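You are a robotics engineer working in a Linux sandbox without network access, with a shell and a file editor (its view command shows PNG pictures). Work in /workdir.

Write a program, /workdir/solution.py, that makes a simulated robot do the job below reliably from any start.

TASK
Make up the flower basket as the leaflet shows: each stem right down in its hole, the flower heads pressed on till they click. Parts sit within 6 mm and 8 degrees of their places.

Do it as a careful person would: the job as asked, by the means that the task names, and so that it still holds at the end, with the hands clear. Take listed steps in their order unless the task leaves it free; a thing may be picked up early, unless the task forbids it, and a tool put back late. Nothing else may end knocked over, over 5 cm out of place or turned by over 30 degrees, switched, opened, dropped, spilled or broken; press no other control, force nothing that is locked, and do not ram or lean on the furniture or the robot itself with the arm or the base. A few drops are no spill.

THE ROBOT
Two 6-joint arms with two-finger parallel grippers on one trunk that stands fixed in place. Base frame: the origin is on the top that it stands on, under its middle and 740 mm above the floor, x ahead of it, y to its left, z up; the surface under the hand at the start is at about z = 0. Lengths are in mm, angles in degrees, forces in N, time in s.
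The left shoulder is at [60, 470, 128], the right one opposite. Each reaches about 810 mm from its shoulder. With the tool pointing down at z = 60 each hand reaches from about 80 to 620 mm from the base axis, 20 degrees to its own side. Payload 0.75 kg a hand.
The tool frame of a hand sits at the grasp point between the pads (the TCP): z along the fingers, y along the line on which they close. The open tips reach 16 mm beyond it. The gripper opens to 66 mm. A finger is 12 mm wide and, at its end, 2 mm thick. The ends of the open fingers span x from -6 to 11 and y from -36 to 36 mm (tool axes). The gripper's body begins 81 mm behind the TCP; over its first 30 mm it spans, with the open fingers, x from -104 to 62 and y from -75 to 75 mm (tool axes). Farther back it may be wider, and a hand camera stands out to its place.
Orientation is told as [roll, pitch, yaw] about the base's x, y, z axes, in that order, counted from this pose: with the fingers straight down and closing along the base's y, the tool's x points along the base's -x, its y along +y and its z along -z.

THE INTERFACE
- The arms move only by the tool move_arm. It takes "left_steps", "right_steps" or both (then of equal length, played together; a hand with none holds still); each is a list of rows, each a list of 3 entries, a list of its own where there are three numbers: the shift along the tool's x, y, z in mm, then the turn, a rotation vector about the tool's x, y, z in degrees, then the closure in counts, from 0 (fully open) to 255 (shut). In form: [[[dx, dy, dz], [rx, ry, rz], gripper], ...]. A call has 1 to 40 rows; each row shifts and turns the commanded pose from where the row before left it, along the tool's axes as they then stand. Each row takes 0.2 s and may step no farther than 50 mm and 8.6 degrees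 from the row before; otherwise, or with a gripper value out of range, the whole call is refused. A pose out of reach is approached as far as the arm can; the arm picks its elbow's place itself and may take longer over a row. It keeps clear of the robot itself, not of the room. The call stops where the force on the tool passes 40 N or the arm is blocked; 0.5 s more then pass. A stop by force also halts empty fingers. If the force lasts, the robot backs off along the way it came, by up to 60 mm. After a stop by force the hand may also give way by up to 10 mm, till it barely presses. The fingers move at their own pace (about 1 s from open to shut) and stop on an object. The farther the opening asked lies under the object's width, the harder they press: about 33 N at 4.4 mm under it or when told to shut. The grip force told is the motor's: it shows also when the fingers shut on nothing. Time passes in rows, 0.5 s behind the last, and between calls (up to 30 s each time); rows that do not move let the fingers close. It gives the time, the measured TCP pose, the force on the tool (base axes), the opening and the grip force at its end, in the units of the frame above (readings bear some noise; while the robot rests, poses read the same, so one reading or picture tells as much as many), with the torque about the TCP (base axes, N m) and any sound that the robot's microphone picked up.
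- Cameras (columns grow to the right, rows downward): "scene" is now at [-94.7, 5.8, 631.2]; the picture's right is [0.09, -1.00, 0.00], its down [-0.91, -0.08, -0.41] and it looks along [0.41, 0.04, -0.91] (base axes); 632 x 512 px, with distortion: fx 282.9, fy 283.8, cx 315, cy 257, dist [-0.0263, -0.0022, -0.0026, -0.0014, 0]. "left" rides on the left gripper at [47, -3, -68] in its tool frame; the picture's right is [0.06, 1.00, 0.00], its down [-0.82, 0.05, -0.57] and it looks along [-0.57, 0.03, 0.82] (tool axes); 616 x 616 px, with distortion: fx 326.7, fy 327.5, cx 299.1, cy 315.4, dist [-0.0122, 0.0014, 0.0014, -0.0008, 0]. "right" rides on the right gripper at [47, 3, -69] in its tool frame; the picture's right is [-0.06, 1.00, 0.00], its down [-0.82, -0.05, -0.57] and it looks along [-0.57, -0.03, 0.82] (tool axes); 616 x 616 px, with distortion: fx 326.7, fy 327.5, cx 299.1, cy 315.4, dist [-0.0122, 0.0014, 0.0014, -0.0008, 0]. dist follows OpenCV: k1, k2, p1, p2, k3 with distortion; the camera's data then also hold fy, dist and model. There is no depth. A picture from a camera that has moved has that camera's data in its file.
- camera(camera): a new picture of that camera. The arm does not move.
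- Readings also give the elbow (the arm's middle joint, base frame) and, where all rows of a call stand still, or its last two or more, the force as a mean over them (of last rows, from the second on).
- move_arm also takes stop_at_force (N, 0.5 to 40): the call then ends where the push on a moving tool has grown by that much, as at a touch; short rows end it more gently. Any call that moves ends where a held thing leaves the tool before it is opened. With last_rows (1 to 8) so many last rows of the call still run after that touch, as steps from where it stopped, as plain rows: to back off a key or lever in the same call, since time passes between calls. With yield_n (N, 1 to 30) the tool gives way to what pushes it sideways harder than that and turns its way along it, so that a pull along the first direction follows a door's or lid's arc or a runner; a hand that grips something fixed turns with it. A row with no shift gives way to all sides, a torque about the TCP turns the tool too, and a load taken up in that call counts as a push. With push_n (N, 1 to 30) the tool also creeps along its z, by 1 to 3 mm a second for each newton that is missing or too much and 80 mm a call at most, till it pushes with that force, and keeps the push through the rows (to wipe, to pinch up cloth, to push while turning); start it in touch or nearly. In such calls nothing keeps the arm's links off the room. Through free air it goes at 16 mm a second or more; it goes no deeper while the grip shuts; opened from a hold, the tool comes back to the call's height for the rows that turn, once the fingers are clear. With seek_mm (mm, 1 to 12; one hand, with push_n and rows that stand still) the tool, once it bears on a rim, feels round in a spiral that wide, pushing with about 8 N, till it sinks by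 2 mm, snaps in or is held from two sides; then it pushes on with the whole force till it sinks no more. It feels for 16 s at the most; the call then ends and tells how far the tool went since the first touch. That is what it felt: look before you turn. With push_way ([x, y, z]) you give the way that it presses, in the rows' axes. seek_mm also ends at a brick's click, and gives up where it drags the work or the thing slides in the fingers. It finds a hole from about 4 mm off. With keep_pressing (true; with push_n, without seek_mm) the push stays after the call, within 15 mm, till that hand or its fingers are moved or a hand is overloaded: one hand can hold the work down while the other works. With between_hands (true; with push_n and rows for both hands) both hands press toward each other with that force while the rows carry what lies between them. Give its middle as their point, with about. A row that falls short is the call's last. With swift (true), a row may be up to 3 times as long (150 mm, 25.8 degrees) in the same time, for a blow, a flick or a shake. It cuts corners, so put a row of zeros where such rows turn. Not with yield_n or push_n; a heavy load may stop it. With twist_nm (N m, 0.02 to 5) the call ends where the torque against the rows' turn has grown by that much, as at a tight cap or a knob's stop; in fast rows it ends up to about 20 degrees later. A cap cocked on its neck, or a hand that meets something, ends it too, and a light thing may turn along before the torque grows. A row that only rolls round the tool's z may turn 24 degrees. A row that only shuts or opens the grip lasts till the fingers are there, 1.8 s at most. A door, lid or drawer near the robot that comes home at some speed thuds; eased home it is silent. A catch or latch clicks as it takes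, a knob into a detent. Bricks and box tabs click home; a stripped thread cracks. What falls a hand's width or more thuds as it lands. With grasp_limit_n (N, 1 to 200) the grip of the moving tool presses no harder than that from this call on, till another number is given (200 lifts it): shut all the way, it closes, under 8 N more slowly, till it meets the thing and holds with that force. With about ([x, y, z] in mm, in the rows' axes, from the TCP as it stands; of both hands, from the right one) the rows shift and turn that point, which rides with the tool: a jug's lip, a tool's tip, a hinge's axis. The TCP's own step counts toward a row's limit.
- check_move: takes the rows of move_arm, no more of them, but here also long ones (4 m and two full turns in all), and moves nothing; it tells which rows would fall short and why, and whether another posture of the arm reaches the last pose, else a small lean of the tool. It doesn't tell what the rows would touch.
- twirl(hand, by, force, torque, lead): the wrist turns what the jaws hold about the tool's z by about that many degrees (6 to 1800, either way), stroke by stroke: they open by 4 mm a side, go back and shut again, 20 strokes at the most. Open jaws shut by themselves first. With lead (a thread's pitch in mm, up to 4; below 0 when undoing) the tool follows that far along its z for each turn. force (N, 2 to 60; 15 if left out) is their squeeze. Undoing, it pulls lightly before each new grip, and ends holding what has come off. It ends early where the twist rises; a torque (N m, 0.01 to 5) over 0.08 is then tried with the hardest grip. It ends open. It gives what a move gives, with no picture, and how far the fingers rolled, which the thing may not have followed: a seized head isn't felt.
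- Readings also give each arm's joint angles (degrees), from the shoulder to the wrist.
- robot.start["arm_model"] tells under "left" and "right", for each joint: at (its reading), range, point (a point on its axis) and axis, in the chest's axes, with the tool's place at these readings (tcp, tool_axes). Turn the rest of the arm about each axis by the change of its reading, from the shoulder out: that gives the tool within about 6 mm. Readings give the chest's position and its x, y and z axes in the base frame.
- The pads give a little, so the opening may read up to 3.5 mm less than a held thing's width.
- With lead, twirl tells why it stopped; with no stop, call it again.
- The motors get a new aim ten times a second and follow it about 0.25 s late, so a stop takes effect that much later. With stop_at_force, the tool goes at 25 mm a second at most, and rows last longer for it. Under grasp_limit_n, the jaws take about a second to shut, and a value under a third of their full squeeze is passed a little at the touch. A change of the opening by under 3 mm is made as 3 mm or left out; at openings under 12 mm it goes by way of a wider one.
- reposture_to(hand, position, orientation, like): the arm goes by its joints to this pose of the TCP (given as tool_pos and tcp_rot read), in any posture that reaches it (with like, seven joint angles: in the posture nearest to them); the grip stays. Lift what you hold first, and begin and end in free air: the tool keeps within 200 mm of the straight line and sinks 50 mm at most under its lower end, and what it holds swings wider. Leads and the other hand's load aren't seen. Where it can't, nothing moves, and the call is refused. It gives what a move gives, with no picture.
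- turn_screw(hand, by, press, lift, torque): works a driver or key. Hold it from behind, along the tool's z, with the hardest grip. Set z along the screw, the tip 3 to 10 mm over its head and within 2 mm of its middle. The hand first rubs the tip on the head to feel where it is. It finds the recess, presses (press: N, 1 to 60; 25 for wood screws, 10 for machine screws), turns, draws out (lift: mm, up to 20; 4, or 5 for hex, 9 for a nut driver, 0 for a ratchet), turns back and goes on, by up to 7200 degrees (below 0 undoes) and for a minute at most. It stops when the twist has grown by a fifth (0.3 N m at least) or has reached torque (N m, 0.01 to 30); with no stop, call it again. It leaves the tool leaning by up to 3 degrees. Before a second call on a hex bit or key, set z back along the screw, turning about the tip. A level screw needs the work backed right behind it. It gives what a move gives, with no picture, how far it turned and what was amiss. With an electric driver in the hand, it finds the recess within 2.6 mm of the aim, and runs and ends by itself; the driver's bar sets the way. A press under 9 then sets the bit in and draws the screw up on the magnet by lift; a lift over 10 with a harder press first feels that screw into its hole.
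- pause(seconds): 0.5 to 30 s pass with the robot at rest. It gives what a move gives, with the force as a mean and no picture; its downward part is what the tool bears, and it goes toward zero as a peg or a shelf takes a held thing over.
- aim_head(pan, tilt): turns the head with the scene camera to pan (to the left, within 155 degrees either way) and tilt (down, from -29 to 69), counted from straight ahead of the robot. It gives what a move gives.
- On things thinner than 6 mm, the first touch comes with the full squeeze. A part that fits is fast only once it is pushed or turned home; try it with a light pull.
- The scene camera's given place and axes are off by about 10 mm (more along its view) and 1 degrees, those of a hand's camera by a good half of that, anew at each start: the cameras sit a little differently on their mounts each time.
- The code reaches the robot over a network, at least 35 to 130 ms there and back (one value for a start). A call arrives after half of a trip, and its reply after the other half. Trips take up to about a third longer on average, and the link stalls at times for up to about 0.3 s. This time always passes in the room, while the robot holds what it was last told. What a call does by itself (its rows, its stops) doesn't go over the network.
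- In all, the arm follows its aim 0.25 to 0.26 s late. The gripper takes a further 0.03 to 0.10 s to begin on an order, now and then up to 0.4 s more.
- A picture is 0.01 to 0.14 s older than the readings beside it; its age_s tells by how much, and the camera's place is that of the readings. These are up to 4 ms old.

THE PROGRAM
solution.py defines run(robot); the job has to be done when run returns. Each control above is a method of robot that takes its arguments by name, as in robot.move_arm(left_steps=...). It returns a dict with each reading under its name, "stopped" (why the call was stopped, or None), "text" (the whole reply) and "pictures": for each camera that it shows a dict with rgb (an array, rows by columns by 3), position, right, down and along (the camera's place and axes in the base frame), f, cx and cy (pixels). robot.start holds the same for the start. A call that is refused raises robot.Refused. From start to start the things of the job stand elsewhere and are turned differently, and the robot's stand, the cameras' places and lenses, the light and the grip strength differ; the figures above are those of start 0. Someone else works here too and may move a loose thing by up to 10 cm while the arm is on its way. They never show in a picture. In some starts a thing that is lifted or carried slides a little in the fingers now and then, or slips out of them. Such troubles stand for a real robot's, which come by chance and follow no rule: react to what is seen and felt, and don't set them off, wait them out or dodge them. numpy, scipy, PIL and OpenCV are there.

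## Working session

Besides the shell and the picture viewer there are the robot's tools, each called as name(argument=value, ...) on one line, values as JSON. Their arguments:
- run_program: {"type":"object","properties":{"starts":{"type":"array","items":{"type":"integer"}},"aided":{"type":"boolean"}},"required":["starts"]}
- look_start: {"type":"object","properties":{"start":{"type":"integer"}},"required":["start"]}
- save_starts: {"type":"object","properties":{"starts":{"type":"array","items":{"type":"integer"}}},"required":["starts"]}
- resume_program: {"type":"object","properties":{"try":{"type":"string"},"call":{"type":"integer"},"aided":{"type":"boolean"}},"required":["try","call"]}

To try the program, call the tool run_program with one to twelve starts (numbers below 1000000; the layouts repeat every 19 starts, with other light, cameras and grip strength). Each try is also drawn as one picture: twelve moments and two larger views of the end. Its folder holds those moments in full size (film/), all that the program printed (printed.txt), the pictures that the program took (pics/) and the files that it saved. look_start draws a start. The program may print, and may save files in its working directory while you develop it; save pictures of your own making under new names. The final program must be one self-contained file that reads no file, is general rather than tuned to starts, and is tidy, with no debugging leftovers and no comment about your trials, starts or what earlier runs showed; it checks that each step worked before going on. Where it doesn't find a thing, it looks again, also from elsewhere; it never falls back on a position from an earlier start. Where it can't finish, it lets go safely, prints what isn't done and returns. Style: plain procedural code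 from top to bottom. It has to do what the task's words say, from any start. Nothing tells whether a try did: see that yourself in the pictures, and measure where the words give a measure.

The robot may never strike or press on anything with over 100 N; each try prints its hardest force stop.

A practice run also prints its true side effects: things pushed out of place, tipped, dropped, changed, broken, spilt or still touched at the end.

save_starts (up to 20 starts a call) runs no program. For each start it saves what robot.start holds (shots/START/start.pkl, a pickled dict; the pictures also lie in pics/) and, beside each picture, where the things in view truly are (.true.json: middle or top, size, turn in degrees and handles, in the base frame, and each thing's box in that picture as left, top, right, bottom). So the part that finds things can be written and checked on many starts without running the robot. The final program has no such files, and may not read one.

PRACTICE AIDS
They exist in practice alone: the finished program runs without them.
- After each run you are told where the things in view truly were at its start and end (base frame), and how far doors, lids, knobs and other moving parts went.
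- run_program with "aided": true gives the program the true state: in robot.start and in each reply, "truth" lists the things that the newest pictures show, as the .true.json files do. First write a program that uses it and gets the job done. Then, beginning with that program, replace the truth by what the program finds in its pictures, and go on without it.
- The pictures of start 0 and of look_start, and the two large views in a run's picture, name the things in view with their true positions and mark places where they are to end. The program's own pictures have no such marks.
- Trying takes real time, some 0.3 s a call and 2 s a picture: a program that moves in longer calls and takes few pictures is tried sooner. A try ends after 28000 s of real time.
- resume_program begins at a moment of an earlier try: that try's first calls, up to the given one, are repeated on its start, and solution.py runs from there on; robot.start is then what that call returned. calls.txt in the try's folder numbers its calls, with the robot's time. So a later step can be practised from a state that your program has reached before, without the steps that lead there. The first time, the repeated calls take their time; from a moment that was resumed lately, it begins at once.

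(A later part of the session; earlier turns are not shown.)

```bash
cd /workdir && cat src/50_things.py src/55_vision.py
```

```text
# ---------------------------------------------------------------- shapes of the things

def round_piece(colour, *profile, bore=0, solid=True):
    """Piece that is round about z, given by the (height, radius) pairs of a convex profile."""
    heights, radii = np.array(profile, float).T
    ring = np.exp(2j * np.pi * np.arange(24) / 24)
    corners = np.array([[r * c.real, r * c.imag, h] for h, r in profile for c in ring])
    rim = np.c_[np.r_[bore, radii, bore, bore], np.r_[heights[0], heights, heights[-1], heights[0]]]
    rim = rim if bore else rim[:-1]
    normals = unit(np.diff(rim, axis=0)[:, ::-1] * [1, -1])
    return {"colour": colour, "corners": corners, "profile": (heights, radii), "solid": solid,
            "normals": normals, "levels": (normals * rim[1:]).sum(1)}


def flat_piece(colour, corners, solid=True):
    """Convex piece with flat faces."""
    corners = np.array(corners, float)
    faces = np.unique(ConvexHull(corners).equations.round(4), axis=0)
    return {"colour": colour, "corners": corners, "solid": solid, "normals": faces[:, :3], "levels": -faces[:, 3]}


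def block(colour, length, depth, height, x=0, y=0, solid=True):
    corners = grid([x - length / 2, x + length / 2], [y - depth / 2, y + depth / 2], [0, height])
    return flat_piece(colour, np.transpose(corners), solid)


def stem_pieces(colour, collar):
    return [round_piece(colour, (0, 1.2), (3.5, 2.8), (collar - 21, 2.8)),
            round_piece(colour, (collar - 21, 2.8), (collar - 14, 5.8), (collar, 5.8)),
            round_piece(colour, (collar, 1.8), (collar + 7, 1.8))]


LEAFLET_FACE = turn(1, 31)
SHAPES = {
    "leaf sprig": [round_piece("pine", (0, 0.9), (3.5, 2.4), (40, 2.4)),
                   round_piece("leaf", (40, 3), (52, 10.5), (66, 13), (79, 12), (88, 4))],
    "short stem": stem_pieces("lime", 72),
    "long stem": stem_pieces("pine", 102),
    "cosmos head": [round_piece("lime", (0, 7.6), (9, 7.6)), round_piece("orange", (9, 4.5), (21, 22), (25, 22))],
    "pompom head": [round_piece("lime", (0, 7.6), (9, 7.6)),
                    round_piece("yellow", *[(24 - 16 * np.cos(a), 16 * np.sin(a)) for a in np.linspace(0.2, 2.94, 9)])],
    "lily": [round_piece("lime", (0, 1.2), (3.5, 2.8), (136, 2.8)), round_piece("pale", (136, 3), (170, 20))],
    "basket": [round_piece("foam", (58, 71), (58.1, 71), solid=False), round_piece(None, (0, 76), (55, 80)),
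               round_piece(None, (50, 80), (62, 80), bore=73)],
    "rack": [block("wood", 209, 168, 34)],
    "tray": [block("blue", 226, 168, 14, solid=False), block(None, 226, 168, 4), block(None, 5, 168, 14, x=-110),
             block(None, 5, 168, 14, x=110), block(None, 226, 5, 14, y=-81), block(None, 226, 5, 14, y=81)],
    "leaflet": [flat_piece(None, [[x, y, z] for y in (-half, half) for x, z in section])
                for half, section in ((217, ((0, 0), (156, 259), (166, 259), (10, 0))),
                                      (150, ((0, 0), (156, 259), (160, 0))))],
}
FURNITURE = ("basket", "rack", "tray", "leaflet")
LENGTH = {kind: max(piece["corners"][:, 2].max() for piece in pieces) for kind, pieces in SHAPES.items()}
BOUND = {kind: max(norm(piece["corners"] - LENGTH[kind] / 2 * UP).max() for piece in pieces)
         for kind, pieces in SHAPES.items()}


def radius_at(kind, heights):
    return np.max([np.interp(heights, *piece["profile"], left=0, right=0) for piece in SHAPES[kind]], axis=0)


def middle(thing):
    return place(thing["pose"], LENGTH[thing["kind"]] / 2 * UP)


def distance_to(things, points, limit=60.0):
    """Distance from points to the nearest of the things, up to a limit; below zero inside."""
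    flat = points.reshape(-1, 3)
    found = np.full(len(flat), limit)
    squares = (flat * flat).sum(1)
    for thing in things:
        centre = middle(thing)
        near = np.nonzero(squares - flat @ (2 * centre) < (BOUND[thing["kind"]] + limit) ** 2 - centre @ centre)[0]
        if not len(near):
            continue
        local = (flat[near] - origin(thing["pose"])) @ thing["pose"][:3, :3]
        polar = np.c_[np.hypot(local[:, 0], local[:, 1]), local[:, 2]]
        for piece in SHAPES[thing["kind"]]:
            if piece["solid"]:
                beyond = piece["normals"] @ (polar if "profile" in piece else local).T - piece["levels"][:, None]
                found[near] = np.minimum(found[near], beyond.max(0))
    return found.reshape(points.shape[:-1])


def furniture():
    return [WORLD[kind] for kind in FURNITURE if kind in WORLD]


def is_held(thing):
    return any(thing is arm["holds"] for arm in ARM.values())


def standing_things(but=None):
    """All known things that no hand holds."""
    return [thing for thing in furniture() + WORLD["parts"] if thing is not but and not is_held(thing)]


def parts_of(kind):
    return [part for part in WORLD["parts"] if part["kind"] == kind]


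def set_parts():
    return [part for part in WORLD["parts"] if "hole" in part]


def basket_top():
    return max([part["pose"][2, 3] + LENGTH[part["kind"]] for part in set_parts()], default=0)


def buried(part):
    """Length of the part's foot that sits in a hole."""
    heights = np.arange(0, 40.0)
    inside = distance_to(furniture(), place(part["pose"], np.outer(heights, UP))) < 0
    return heights[inside].max() + 1 if inside.sum() > 8 and axis_of(part["pose"])[2] > 0.9 else 0


# ---------------------------------------------------------------- colours

# Each colour is made of stretches in the plane of log(green / red) and log(green / blue): their ends, their width,
# and the most green that they may have as a share of the table's.
COLOURS = {"foam": [(0.21 + 0.34j, 0.25 + 0.41j, 0.10, 9)], "wood": [(-0.22 + 0.29j, -0.31 + 0.43j, 0.09, 9)],
           "blue": [(-0.14j, 0.17 - 0.23j, 0.08, 9)], "yellow": [(-0.12 + 0.62j, -0.16 + 2j, 0.17, 9)],
           "orange": [(-0.75 + 0.85j, -0.8 + 2j, 0.36, 9)], "leaf": [(0.5 + 0.8j, 1 + 1.9j, 0.3, 9)],
           "lime": [(0.17 + 0.7j, 0.36 + 1.3j, 0.22, 9), (0.65j, 0.1 + 1.3j, 0.14, 0.75)],
           "pine": [(0.24 + 0.42j, 0.7 + 0.8j, 0.18, 0.58), (0.65j, 0.3 + 0.8j, 0.25, 0.48)],
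           "pale": [(-0.07 + 0.12j, -0.04 + 0.3j, 0.09, 9)], "print": [(0.08 + 0.18j, 0.4 + 0.6j, 0.14, 9)]}


def table_white(view):
    """The table's colour, by which the camera's colour cast and brightness are told. It is the colour that is
    common itself and makes the colours of the basket, the rack and the tray common too."""
    pixels = project(view, np.transpose(grid(np.arange(120, 440, 12.0), np.arange(-480, 480, 12.0), [0])))
    colours = sample(cv2.blur(view["rgb"].astype(np.float32), (3, 3)), pixels[in_picture(view, pixels)]) + 4
    colours = colours[colours[:, 1] > 0.4 * np.percentile(colours[:, 1], 80)]
    hues = np.log(colours[:, 1:2] / colours[:, ::2]) @ [1, 1j]
    common = [0] + [sum(COLOURS[colour][0][:2]) / 2 for colour in ("foam", "wood", "blue")]
    support = sum(np.sqrt((abs(hues - hues[:, None] - hue) < 0.05).sum(1)) for hue in common)
    return np.median(colours[abs(hues - hues[support.argmax()]) < 0.07], axis=0)


def blank_arms(view, mask):
    for centres, radii in view["arms"]:
        depths = (centres - origin(view["pose"])) @ axis_of(view["pose"])
        for pixel, size in zip(project(view, centres), 1.15 * (radii + 8) * view["focal"][0] / np.maximum(depths, 100)):
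            cv2.circle(mask, pixel.round().astype(int).tolist(), int(size), 1, -1)


def tint(view, colour):
    """Map of how well the pixels match a colour, from 0 to 1. "black" is the robot itself."""
    maps = view.setdefault("maps", {})
    if not maps:
        image = cv2.GaussianBlur(view["rgb"].astype(np.float32), (0, 0), 0.7)
        maps["balanced"] = (image + 4) / WORLD["white"][view["camera"]]
        red, green, blue = cv2.split(maps["balanced"])
        maps["hue"] = np.log(green / red) + 1j * np.log(green / blue)
        maps["black"] = ((green < 0.36) & (abs(maps["hue"]) < 0.25)).astype(np.float32)
        if view["camera"] == "scene":
            blank_arms(view, maps["black"])
    if colour not in maps:
        match = 0
        for start, end, width, brightest in COLOURS[colour]:
            share = ((maps["hue"] - start) / (end - start)).real.clip(0, 1)
            off = abs(maps["hue"] - start - share * (end - start)) / width
            match = np.maximum(match, np.minimum(2 - 1.5 * off, 0.5 + 5 * (brightest - maps["balanced"][..., 1])))
        maps[colour] = (match.clip(0, 1) * (1 - maps["black"])).astype(np.float32)
    return maps[colour]


def votes(view, colour, points):
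    """1 where points show a colour, -1 where they do not and 0 where the view cannot tell."""
    key = "votes " + colour
    if key not in view.get("maps", {}):
        image = (2 * tint(view, colour) - 1) * (1 - tint(view, "black")) * (1 - view.get("explained", 0))
        image[[0, -1]] = image[:, [0, -1]] = 0
        view["maps"][key] = image.astype(np.float32)
    return sample(view["maps"][key], project(view, points))


def jiggled(poses, count, spread, frame):
    """For each pose a row of poses: itself and random steps from it, about a frame that rides with it."""
    steps = WORLD["rng"].normal(size=(count, 6)) * spread * (np.arange(count) > 0)[:, None]
    moves = shift(steps[:, :3]) @ turn(0, steps[:, 3]) @ turn(1, steps[:, 4]) @ turn(2, steps[:, 5])
    return poses[:, None] @ (frame @ moves @ inverse(frame))


def climb(score, poses, spread, frame=np.eye(4), rounds=6):
    """Improves the best of some poses by ever smaller random steps. Returns the best pose and its score."""
    for share in 0.62 ** np.arange(rounds):
        poses = poses[np.argsort(-score(poses))[:8]]
        poses = jiggled(poses, 480 // len(poses), np.multiply(spread, share), frame).reshape(-1, 4, 4)
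    scores = score(poses)
    return poses[np.argmax(scores)], scores.max()


# ---------------------------------------------------------------- fitting outlines

def hull_of(view, pose, piece):
    """Corners of a piece that lie on its outline in a view, and their pixels."""
    corners = place(pose, piece["corners"])
    pixels = project(view, corners)
    order = cv2.convexHull(pixels.astype(np.float32), returnPoints=False).ravel()
    return (corners[order], pixels[order]) if pixels.min() > -900 else (corners[:0], pixels[:0])


def hidden(view, points, things):
    """Which points lie in or behind one of the things or a finger."""
    rays = unit(origin(view["pose"]) - points)
    found = distance_to(things, points[:, None] + rays[:, None] * np.arange(2, 170, 3.0)[:, None], 2.0).min(1) < 0
    for centres, radii in view["arms"]:
        offsets = centres[:2 * len(FINGER_BALLS)] - points[:, None]
        depths = np.clip((offsets * rays[:, None]).sum(-1), 0, 100)
        found |= (norm(offsets - depths[..., None] * rays[:, None]) < radii[:2 * len(FINGER_BALLS)] + 1.5).any(1)
    return found


def outline(view, thing, others):
    """For each piece of a thing: its colour, points on its visible outline and their outward normals."""
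    pieces = [piece for piece in SHAPES[thing["kind"]] if piece["colour"]]
    hulls = [hull_of(view, thing["pose"], piece) for piece in pieces]
    for piece, (corners, pixels) in zip(pieces, hulls):
        if len(corners) < 3:
            continue
        sides = np.roll(pixels, -1, 0) - pixels
        marks = np.r_[0, np.cumsum(norm(sides))]
        at = np.arange(0.5, marks[-1], max(2.5, marks[-1] / 70))
        index = np.searchsorted(marks, at) - 1
        share = (at - marks[index]) / norm(sides[index])
        points = corners[index] + share[:, None] * (np.roll(corners, -1, 0) - corners)[index]
        normals, spots = unit(sides[index])[:, ::-1] * [1, -1], project(view, points)
        free = in_picture(view, spots, 4) & ~hidden(view, points, others)
        for _, other in hulls:
            if other is not pixels and len(other) > 2:
                free &= [cv2.pointPolygonTest(other.astype(np.float32), tuple(spot), True) < -1
                         for spot in spots + 1.5 * normals]
        if free.any():
            yield piece["colour"], points[free], normals[free]


def find_edges(view, colour, spots, normals, reach):
    """Where along the normals a colour ends. Returns the offsets and their worth: 0 where there is no edge and
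    NaN where the robot is in the way."""
    offsets = np.arange(-round(reach) - 3, round(reach) + 3.1, 0.5)
    lines = spots[:, None] + normals[:, None] * offsets[:, None]
    match, black = sample(tint(view, colour), lines), sample(tint(view, "black"), lines)
    step = ndimage.correlate1d(match, np.r_[[0.2] * 5, 0, 0, 0, [-0.2] * 5], axis=1, mode="nearest")
    step *= ndimage.maximum_filter1d(black, 13, axis=1) < 0.9
    step *= in_picture(view, lines, 2)
    best = np.argmax(step * np.exp(-0.4 * (offsets / reach) ** 2), axis=1)
    change = norm(np.gradient(sample(tint(view, "balanced"), lines), axis=1)) ** 2 + 1e-9
    change *= abs(offsets - offsets[best, None]) < 1.6
    worth = step[np.arange(len(best)), best]
    blocked = black[:, abs(offsets) <= 3].max(1) > 0.9
    return change @ offsets / change.sum(1), np.where(worth > 0.35, worth, np.where(blocked, np.nan, 0))


def sightings(view, thing, others, reach):
    """Points of a thing, picture normals, the levels along them at which they are seen, and each one's worth."""
    reach = max(2.5, reach * view["focal"][0] / norm(middle(thing) - origin(view["pose"])))
    for colour, points, normals in outline(view, thing, others):
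        spots = project(view, points)
        offsets, worth = find_edges(view, colour, spots, normals, reach)
        yield points, normals, (spots * normals).sum(1) + offsets, worth * EDGE_WEIGHT.get(colour, 1.0)
    if thing["kind"] == "basket":
        if "hole pixels" not in view:
            view["hole pixels"] = hole_pixels(view)
        for hole in place(thing["pose"], empty_holes()):
            gaps = norm(view["hole pixels"] - project(view, hole))
            if len(gaps) and gaps.min() < reach + 2 and not hidden(view, hole + ring_marks(2.5, 2, 4), others).any():
                yield np.array([hole, hole]), np.eye(2), view["hole pixels"][gaps.argmin()], np.full(2, 4.0)


def empty_holes():
    filled = [part["hole"] for part in WORLD["parts"] if "hole" in part]
    return np.delete(HOLES, filled, axis=0)


EDGE_WEIGHT = {"foam": 0.15, "orange": 0.35, "pale": 0.3}


def fit(priors, views, reach, slack=None, expected=None):
    """Moves things so that their outlines meet the edges in the views, within `reach` mm at first.
    priors: (thing, frame, spread) for each thing; it shifts and turns about that frame, by about its spread.
    slack: for each view the spread of its camera's pose; those cameras are moved too.
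    expected: the pose that the first thing's spread counts from, if that is not its present one."""
    movers = list(priors) + [(view, view["pose"], spread) for view, spread in zip(views, slack or [])]
    starts = [mover["pose"] for mover, _, _ in movers]
    spreads = np.concatenate([spread for _, _, spread in movers]) + 1e-4
    values = np.zeros(len(spreads))
    if expected is not None:
        values[:6] = untwist(inverse(priors[0][1]) @ starts[0] @ inverse(expected) @ priors[0][1])
        starts[0] = expected
    for reach in np.geomspace(reach, 1.2, 4):
        slopes, misses, weights = [np.zeros((0, len(values)))], [[]], [[]]
        for seen, view in enumerate(views, len(priors)):
            for index, (thing, _, _) in enumerate(priors):
                for points, normals, levels, worth in sightings(view, thing, standing_things(thing), reach):
                    level = (project(view, points) * normals).sum(1)
                    pull = np.transpose([(project(view, points + way) * normals).sum(1) - level for way in np.eye(3)])
                    rows = np.zeros((len(points), len(values)))
                    for moved, sign in [(index, 1)] + [(seen, -1)] * bool(slack):
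                        frame = movers[moved][1]
                        spin = np.radians(np.cross(points - place(frame, values[6 * moved:6 * moved + 3]), pull))
                        rows[:, 6 * moved:6 * moved + 6] = sign * np.c_[pull @ frame[:3, :3], spin @ frame[:3, :3]]
                    slopes.append(rows), misses.append(levels - level), weights.append(np.nan_to_num(worth))
        slopes, misses, weights = np.concatenate(slopes), np.concatenate(misses), np.concatenate(weights)
        step = np.zeros(len(values))
        for scale in np.geomspace(2 * reach, 0.6 + 0.3 * reach, 6):
            trust = 0.25 * weights**2 / (1 + ((misses - slopes @ step) / scale) ** 2)
            step = np.linalg.solve(slopes.T @ (slopes * trust[:, None]) + np.diag(spreads**-2.0),
                                   slopes.T @ (trust * misses) - values / spreads**2)
        values += step
        for (mover, frame, _), start, moved in zip(movers, starts, values.reshape(-1, 6)):
            mover["pose"] = frame @ twist(moved) @ inverse(frame) @ start


def agreement(thing, views):
    """Share of a thing's visible outline that the views bear out."""
    good = total = 0
    for view in views:
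        scale = view["focal"][0] / norm(middle(thing) - origin(view["pose"]))
        for colour, points, normals in outline(view, thing, standing_things(thing)):
            reach = max(2.5, scale * (4 if colour in ("leaf", "orange", "pale", "foam") else 1.8))
            worth = find_edges(view, colour, project(view, points), normals, reach)[1]
            weight = 0.3 if colour == "pale" else 1
            good, total = good + weight * (worth > 0).sum(), total + weight * (worth >= 0).sum()
    return good / (total + 6)


# ---------------------------------------------------------------- finding the furniture

def frame_marks(length, depth, height, inset):
    along_x, along_y = np.linspace(-0.45, 0.45, 5) * length, np.linspace(-0.45, 0.45, 4) * depth
    return np.concatenate([np.transpose(grid(along_x, [inset - depth / 2, depth / 2 - inset], [height])),
                           np.transpose(grid([inset - length / 2, length / 2 - inset], along_y, [height]))])


def ring_marks(radius, height, count):
    return place(turn(2, np.arange(count) * 360 / count), [radius, 0, height])


def print_marks(*offsets):
    """Points on the leaflet, at offsets from the middle of each of its drawings."""
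    drawings = [(156, 221), (53, 211), (-49, 215), (-151, 211), (155, 121), (53, 121), (-49, 121), (104, 40), (-99, 48)]
    return place(LEAFLET_FACE, [[0, y + across, z + up] for across, up in offsets for y, z in drawings])


# Colour, points that show it and points that do not.
MARKS = {
    "basket": ("foam", np.r_[ring_marks(45, 58, 8), ring_marks(65, 58, 16)],
               np.r_[ring_marks(77, 58, 16), ring_marks(95, 58, 8)]),
    "rack": ("wood", np.r_[frame_marks(209, 168, 34, 25), frame_marks(209, 168, 34, 6)],
             np.r_[frame_marks(209, 168, 17, -16), frame_marks(209, 168, 17, -30)]),
    "tray": ("blue", np.r_[frame_marks(226, 168, 10, 25), frame_marks(226, 168, 10, 6)],
             np.r_[frame_marks(226, 168, 10, -8), frame_marks(226, 168, 10, -25)]),
    "leaflet": ("print", print_marks((-12, 0), (0, 0), (12, 0)), print_marks((-42, 0), (42, 0), (30, -28))),
}
ON_TABLE = np.array([1, 1, 0, 0, 0, 1.0])


def furniture_score(kind, views, poses, every=1):
    """How much the views look like a piece of furniture at each of the poses, up to 1."""
    colour, inside, outside = MARKS[kind]
    return np.mean([sign * votes(view, colour, place(poses, marks[::every])).mean(-1)
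                    for view in views for sign, marks in ((1, inside), (-1, outside))], 0)


def find_furniture(kind, views, near=None, radius=120):
    """Best pose on the table, anywhere or near an earlier pose, and its score."""
    score = partial(furniture_score, kind, views)
    if near is None:
        yaws = [0] if kind == "basket" else np.arange(-36, 37, 6) - 90 * (kind != "leaflet")
        x, y, yaw = grid(np.arange(120, 620, 14.0), np.arange(-440, 441, 14.0), yaws)
        poses = shift(np.c_[x, y, 0 * x]) @ turn(2, yaw)
    else:
        x, y = grid(*[np.linspace(-radius, radius, 25)] * 2)
        poses = near @ shift(np.c_[x, y, 0 * x])
    poses = poses[np.argsort(-score(poses, 4))[:600]]
    return climb(score, poses, ON_TABLE * [8, 8, 0, 0, 0, 0 if kind == "basket" else 4])


def find_walls(view):
    """Where the table ends at the wall ahead and at the wall on the right."""
    tint(view, "black")
    greenness = view["maps"]["hue"].real.clip(-0.08, 0.02).astype(np.float32)
    steps, walls = np.arange(500, 900, 4.0), []
    for way, across in (([1, 0, 0], np.outer(np.arange(-520, -330, 8), [0, 1, 0])),
                        ([0, -1, 0], np.outer(np.arange(250, 620, 8), [1, 0, 0]))):
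        profile = np.median(sample(greenness, project(view, np.outer(steps, way)[:, None] + across)), axis=1)
        walls.append(steps[np.argmin(ndimage.gaussian_filter1d(profile, 3, order=1))])
    return walls[0], -walls[1]


# ---------------------------------------------------------------- finding the parts

# Height along each part's axis and colour of its most telling spot.
MAIN_SPOT = {"leaf sprig": (62, "leaf"), "short stem": (63, "lime"), "long stem": (93, "pine"),
             "cosmos head": (18, "orange"), "pompom head": (24, "yellow"), "lily": (70, "lime")}
# Where the parts are laid out, in the frame of the rack or the tray.
SLOTS = {"leaf sprig": ("rack", [(82.5, -58), (82.5, 0), (27.5, 58)]), "lily": ("rack", [(-27.5, 58)]),
         "short stem": ("rack", [(-82.5, -58), (-27.5, -58), (27.5, -58)]),
         "long stem": ("rack", [(-82.5, 0), (-27.5, 0), (27.5, 0)]),
         "cosmos head": ("tray", [(-70, -37), (0, -37), (70, -37)]),
         "pompom head": ("tray", [(-70, 37), (0, 37), (70, 37)])}
SLOT_LEVEL = 4.0


def silhouette_probes(kind, slant, count=14):
    """Points just inside and outside each colour of a part that is seen from the x side, at a slant to its axis.
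    Returns the points and their weights for each colour."""
    onto = turn(1, slant)[:3, :3]
    pieces = sorted(SHAPES[kind], key=lambda piece: piece["corners"].mean(0) @ onto[:, 2])
    labels = np.zeros((120, 440), np.uint8)
    for label, piece in enumerate(pieces, 1):
        flat = (piece["corners"] @ onto[:, :2] * 2 + [380, 60]).round().astype(np.int32)
        cv2.fillConvexPoly(labels, cv2.convexHull(flat), label)
    outside, nearest = ndimage.distance_transform_edt(labels == 0, return_indices=True)
    owner, probes = labels[tuple(nearest)], {}
    spans = np.array([[0, 0]] + [piece["profile"][0][[0, -1]] for piece in pieces])
    for colour in dict.fromkeys(piece["colour"] for piece in SHAPES[kind]):
        mine = np.isin(owner, [label for label, piece in enumerate(pieces, 1) if piece["colour"] == colour])
        inside = ndimage.distance_transform_edt(mine & (labels > 0))
        bands = [np.argwhere(band.T) for band in ((inside > 3) & (inside < 8), mine & (outside > 4) & (outside < 9))]
        pixels = np.concatenate([band[np.linspace(0, len(band) - 1, count).astype(int)] if len(band)
                                 else np.zeros((count, 2), int) for band in bands])
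        flat = (pixels - [380, 60]) / 2
        heights = np.clip(flat[:, 0] / (onto[2, 0] - 1e-6), *spans[owner[pixels[:, 1], pixels[:, 0]]].T)
        weights = np.repeat([len(bands[0]), -0.5 * len(bands[1])], count) * EDGE_WEIGHT.get(colour, 1.0)
        probes[colour] = np.c_[flat, heights * onto[2, 2]] @ onto.T, weights
    return probes


@lru_cache(maxsize=None)
def probe_table(kind):
    """The probes of a part for slants in steps of 6 degrees."""
    rows = [silhouette_probes(kind, slant) for slant in range(0, 181, 6)]
    return {colour: [np.array([row[colour][i] for row in rows]) for i in (0, 1)] for colour in rows[0]}


def likeness(kind, poses, views, above=0):
    """How much the views look like a part at each of the poses, up to 1. The part counts from a height on."""
    total, axis = 0, axis_of(poses)
    for view in views:
        back = origin(view["pose"]) - place(poses, MAIN_SPOT[kind][0] * UP)
        side = unit(np.cross(axis, back))
        axes, slant = np.stack([np.cross(side, axis), side, axis], 1), (angle_between(axis, back) / 6 + 0.5).astype(int)
        found = worth = 0
        for colour, (points, weights) in probe_table(kind).items():
            weights = (weights * (points[..., 2] > (above or -99)))[slant]
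            found = found + (votes(view, colour, points[slant] @ axes + origin(poses)[:, None]) * weights).sum(1)
            worth = worth + abs(weights).sum(1)
        total = total + found / worth
    return total / len(views)


def settle(part, views, frame, spread):
    """Fits a part to views from a rough pose. It may shift and turn about a frame by about the spread.
    Returns how well the views agree with it."""
    kind, start, spread = part["kind"], part["pose"], np.asarray(spread, float)
    riding, above, main = inverse(start) @ frame, buried(part), MAIN_SPOT[kind][0] * UP

    def score(poses):
        moved = norm(place(poses, main) - place(start, main)) / max(spread[:3])
        bent = angle_between(axis_of(poses), axis_of(start)) / max(spread[3:])
        return likeness(kind, poses, views, above) - 0.02 * (moved**2 + bent**2)

    part["pose"] = climb(score, start[None], spread, riding, rounds=4)[0]
    fit([(part, frame, spread)], views, 3, expected=start)
    return agreement(part, views)


def settle_at_rest(part, views, play=4.0):
    """Fits a part that stands in a hole or rests on something."""
    if buried(part):
        return settle(part, views, part["pose"] @ shift(buried(part) * UP), [play, play, 0.7, 1.2, 1.2, 0])
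    frame = shift(place(part["pose"], MAIN_SPOT[part["kind"]][0] * UP))
    return settle(part, views, frame, [1.3 * play, 1.3 * play, 0.8, 1.5, 1.5, 1.5 * play])


def standing_at(kind, pose, views, least_worth=1.0):
    """The part that stands at about a pose, or None."""
    part = {"kind": kind, "pose": pose}
    if distance_to(WORLD["parts"], middle(part)) < 0:
        return None
    for view in views:
        mark_explained(view)
    worth = settle_at_rest(part, views, 3) + likeness(kind, part["pose"][None], views, buried(part))[0]
    return part if worth > least_worth else None


def mark_explained(view):
    """Blanks out the known parts, so that they are not taken for something else."""
    mask = np.zeros(view["rgb"].shape[:2], np.uint8)
    for part in WORLD["parts"]:
        for piece in SHAPES[part["kind"]]:
            pixels = hull_of(view, part["pose"], piece)[1]
            if len(pixels):
                cv2.fillConvexPoly(mask, pixels.round().astype(np.int32), 1)
    view["explained"] = cv2.dilate(mask, np.ones((5, 5), np.uint8))
    view["maps"] = {key: image for key, image in view.get("maps", {}).items() if not key.startswith("votes")}
    return view


def loose_pixels(view, kind):
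    """Pixels of a part's main colour that no known part accounts for."""
    mask = (tint(view, MAIN_SPOT[kind][1]) > 0.8) & (view["explained"] == 0)
    return np.argwhere(ndimage.binary_opening(mask, np.ones((2, 2))))[:, ::-1]


def search(kind, views):
    """A part of a kind, lying any way, that is not yet known; or None."""
    rng, main = WORLD["rng"], MAIN_SPOT[kind][0]
    for view in views:
        mark_explained(view)
    anchors = []
    for view in views:
        pixels = rng.permutation(loose_pixels(view, kind))[:400]
        anchors += [at_height(view, pixels, height) for height in np.arange(3, 150, 3.0)]
    anchors = np.concatenate(anchors)
    anchors = anchors[~np.isnan(anchors[:, 0])]
    support = sum(votes(view, MAIN_SPOT[kind][1], anchors) for view in views)
    anchors, support = anchors[support > 1.5], support[support > 1.5]
    free = (distance_to(furniture(), anchors) > 0) & (distance_to([WORLD["leaflet"]], anchors) > 7)
    if not free.any():
        return None
    anchors = anchors[free][np.argsort(-support[free] + rng.random(free.sum()))[:500]]

    def score(poses):
        ends = place(poses, np.outer([3, main, LENGTH[kind] - 3], UP))
        room = np.minimum(ends[..., 2], distance_to([WORLD["leaflet"]], ends) - 3)
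        sunk = np.maximum(0, [1, radius_at(kind, main) / 2, 1] - room).sum(1)
        socket = np.mean([votes(view, "lime", ends[:, 0]).clip(0) for view in views], 0) * (kind in STEM_OF)
        return likeness(kind, poses, views) - 0.05 * sunk + 0.25 * socket

    offsets = rng.uniform(10, 130, 20000) if kind == "lily" else rng.normal(main, 5, 20000)
    poses = along(rng.choice(anchors, 20000), rng.normal(size=(20000, 3))) @ shift(-offsets[:, None] * UP)
    scores, found = score(poses), []
    for count, share in ((1000, 1.0), (500, 0.7), (250, 0.5)):
        rows = jiggled(poses[np.argsort(-scores)[:count]], 16000 // count, share * np.r_[4, 4, 6, 12, 12, 0],
                       shift(main * UP))
        scores = score(rows.reshape(-1, 4, 4)).reshape(count, -1)
        poses, scores = rows[range(count), scores.argmax(1)], scores.max(1)
    for _ in range(4):
        best = poses[np.argmax(scores)]
        same = (norm(origin(poses) - origin(best)) < 25) & (angle_between(axis_of(poses), axis_of(best)) < 45)
        pose = climb(score, poses[same], [2, 2, 6, 6, 6, 0], shift(main * UP))[0]
        part, scores[same] = {"kind": kind, "pose": pose}, -9
        fit([(part, pose @ shift(main * UP), np.array([4, 4, 4, 8, 8, 0]))], views, 3)
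        known = np.mean(distance_to(WORLD["parts"], place(part["pose"], part_balls(kind)[:, :3])) < 2) > 0.4
        found.append((agreement(part, views) + score(part["pose"][None])[0] - known, part))
    worth, part = max(found, key=lambda pair: pair[0])
    part["worth"] = worth
    if kind in STEM_OF and angle_between(axis_of(part["pose"]), UP) < 25:
        part["pose"] = shift(place(part["pose"], main * UP) - main * UP)
    return part if worth > 0.85 else None
```

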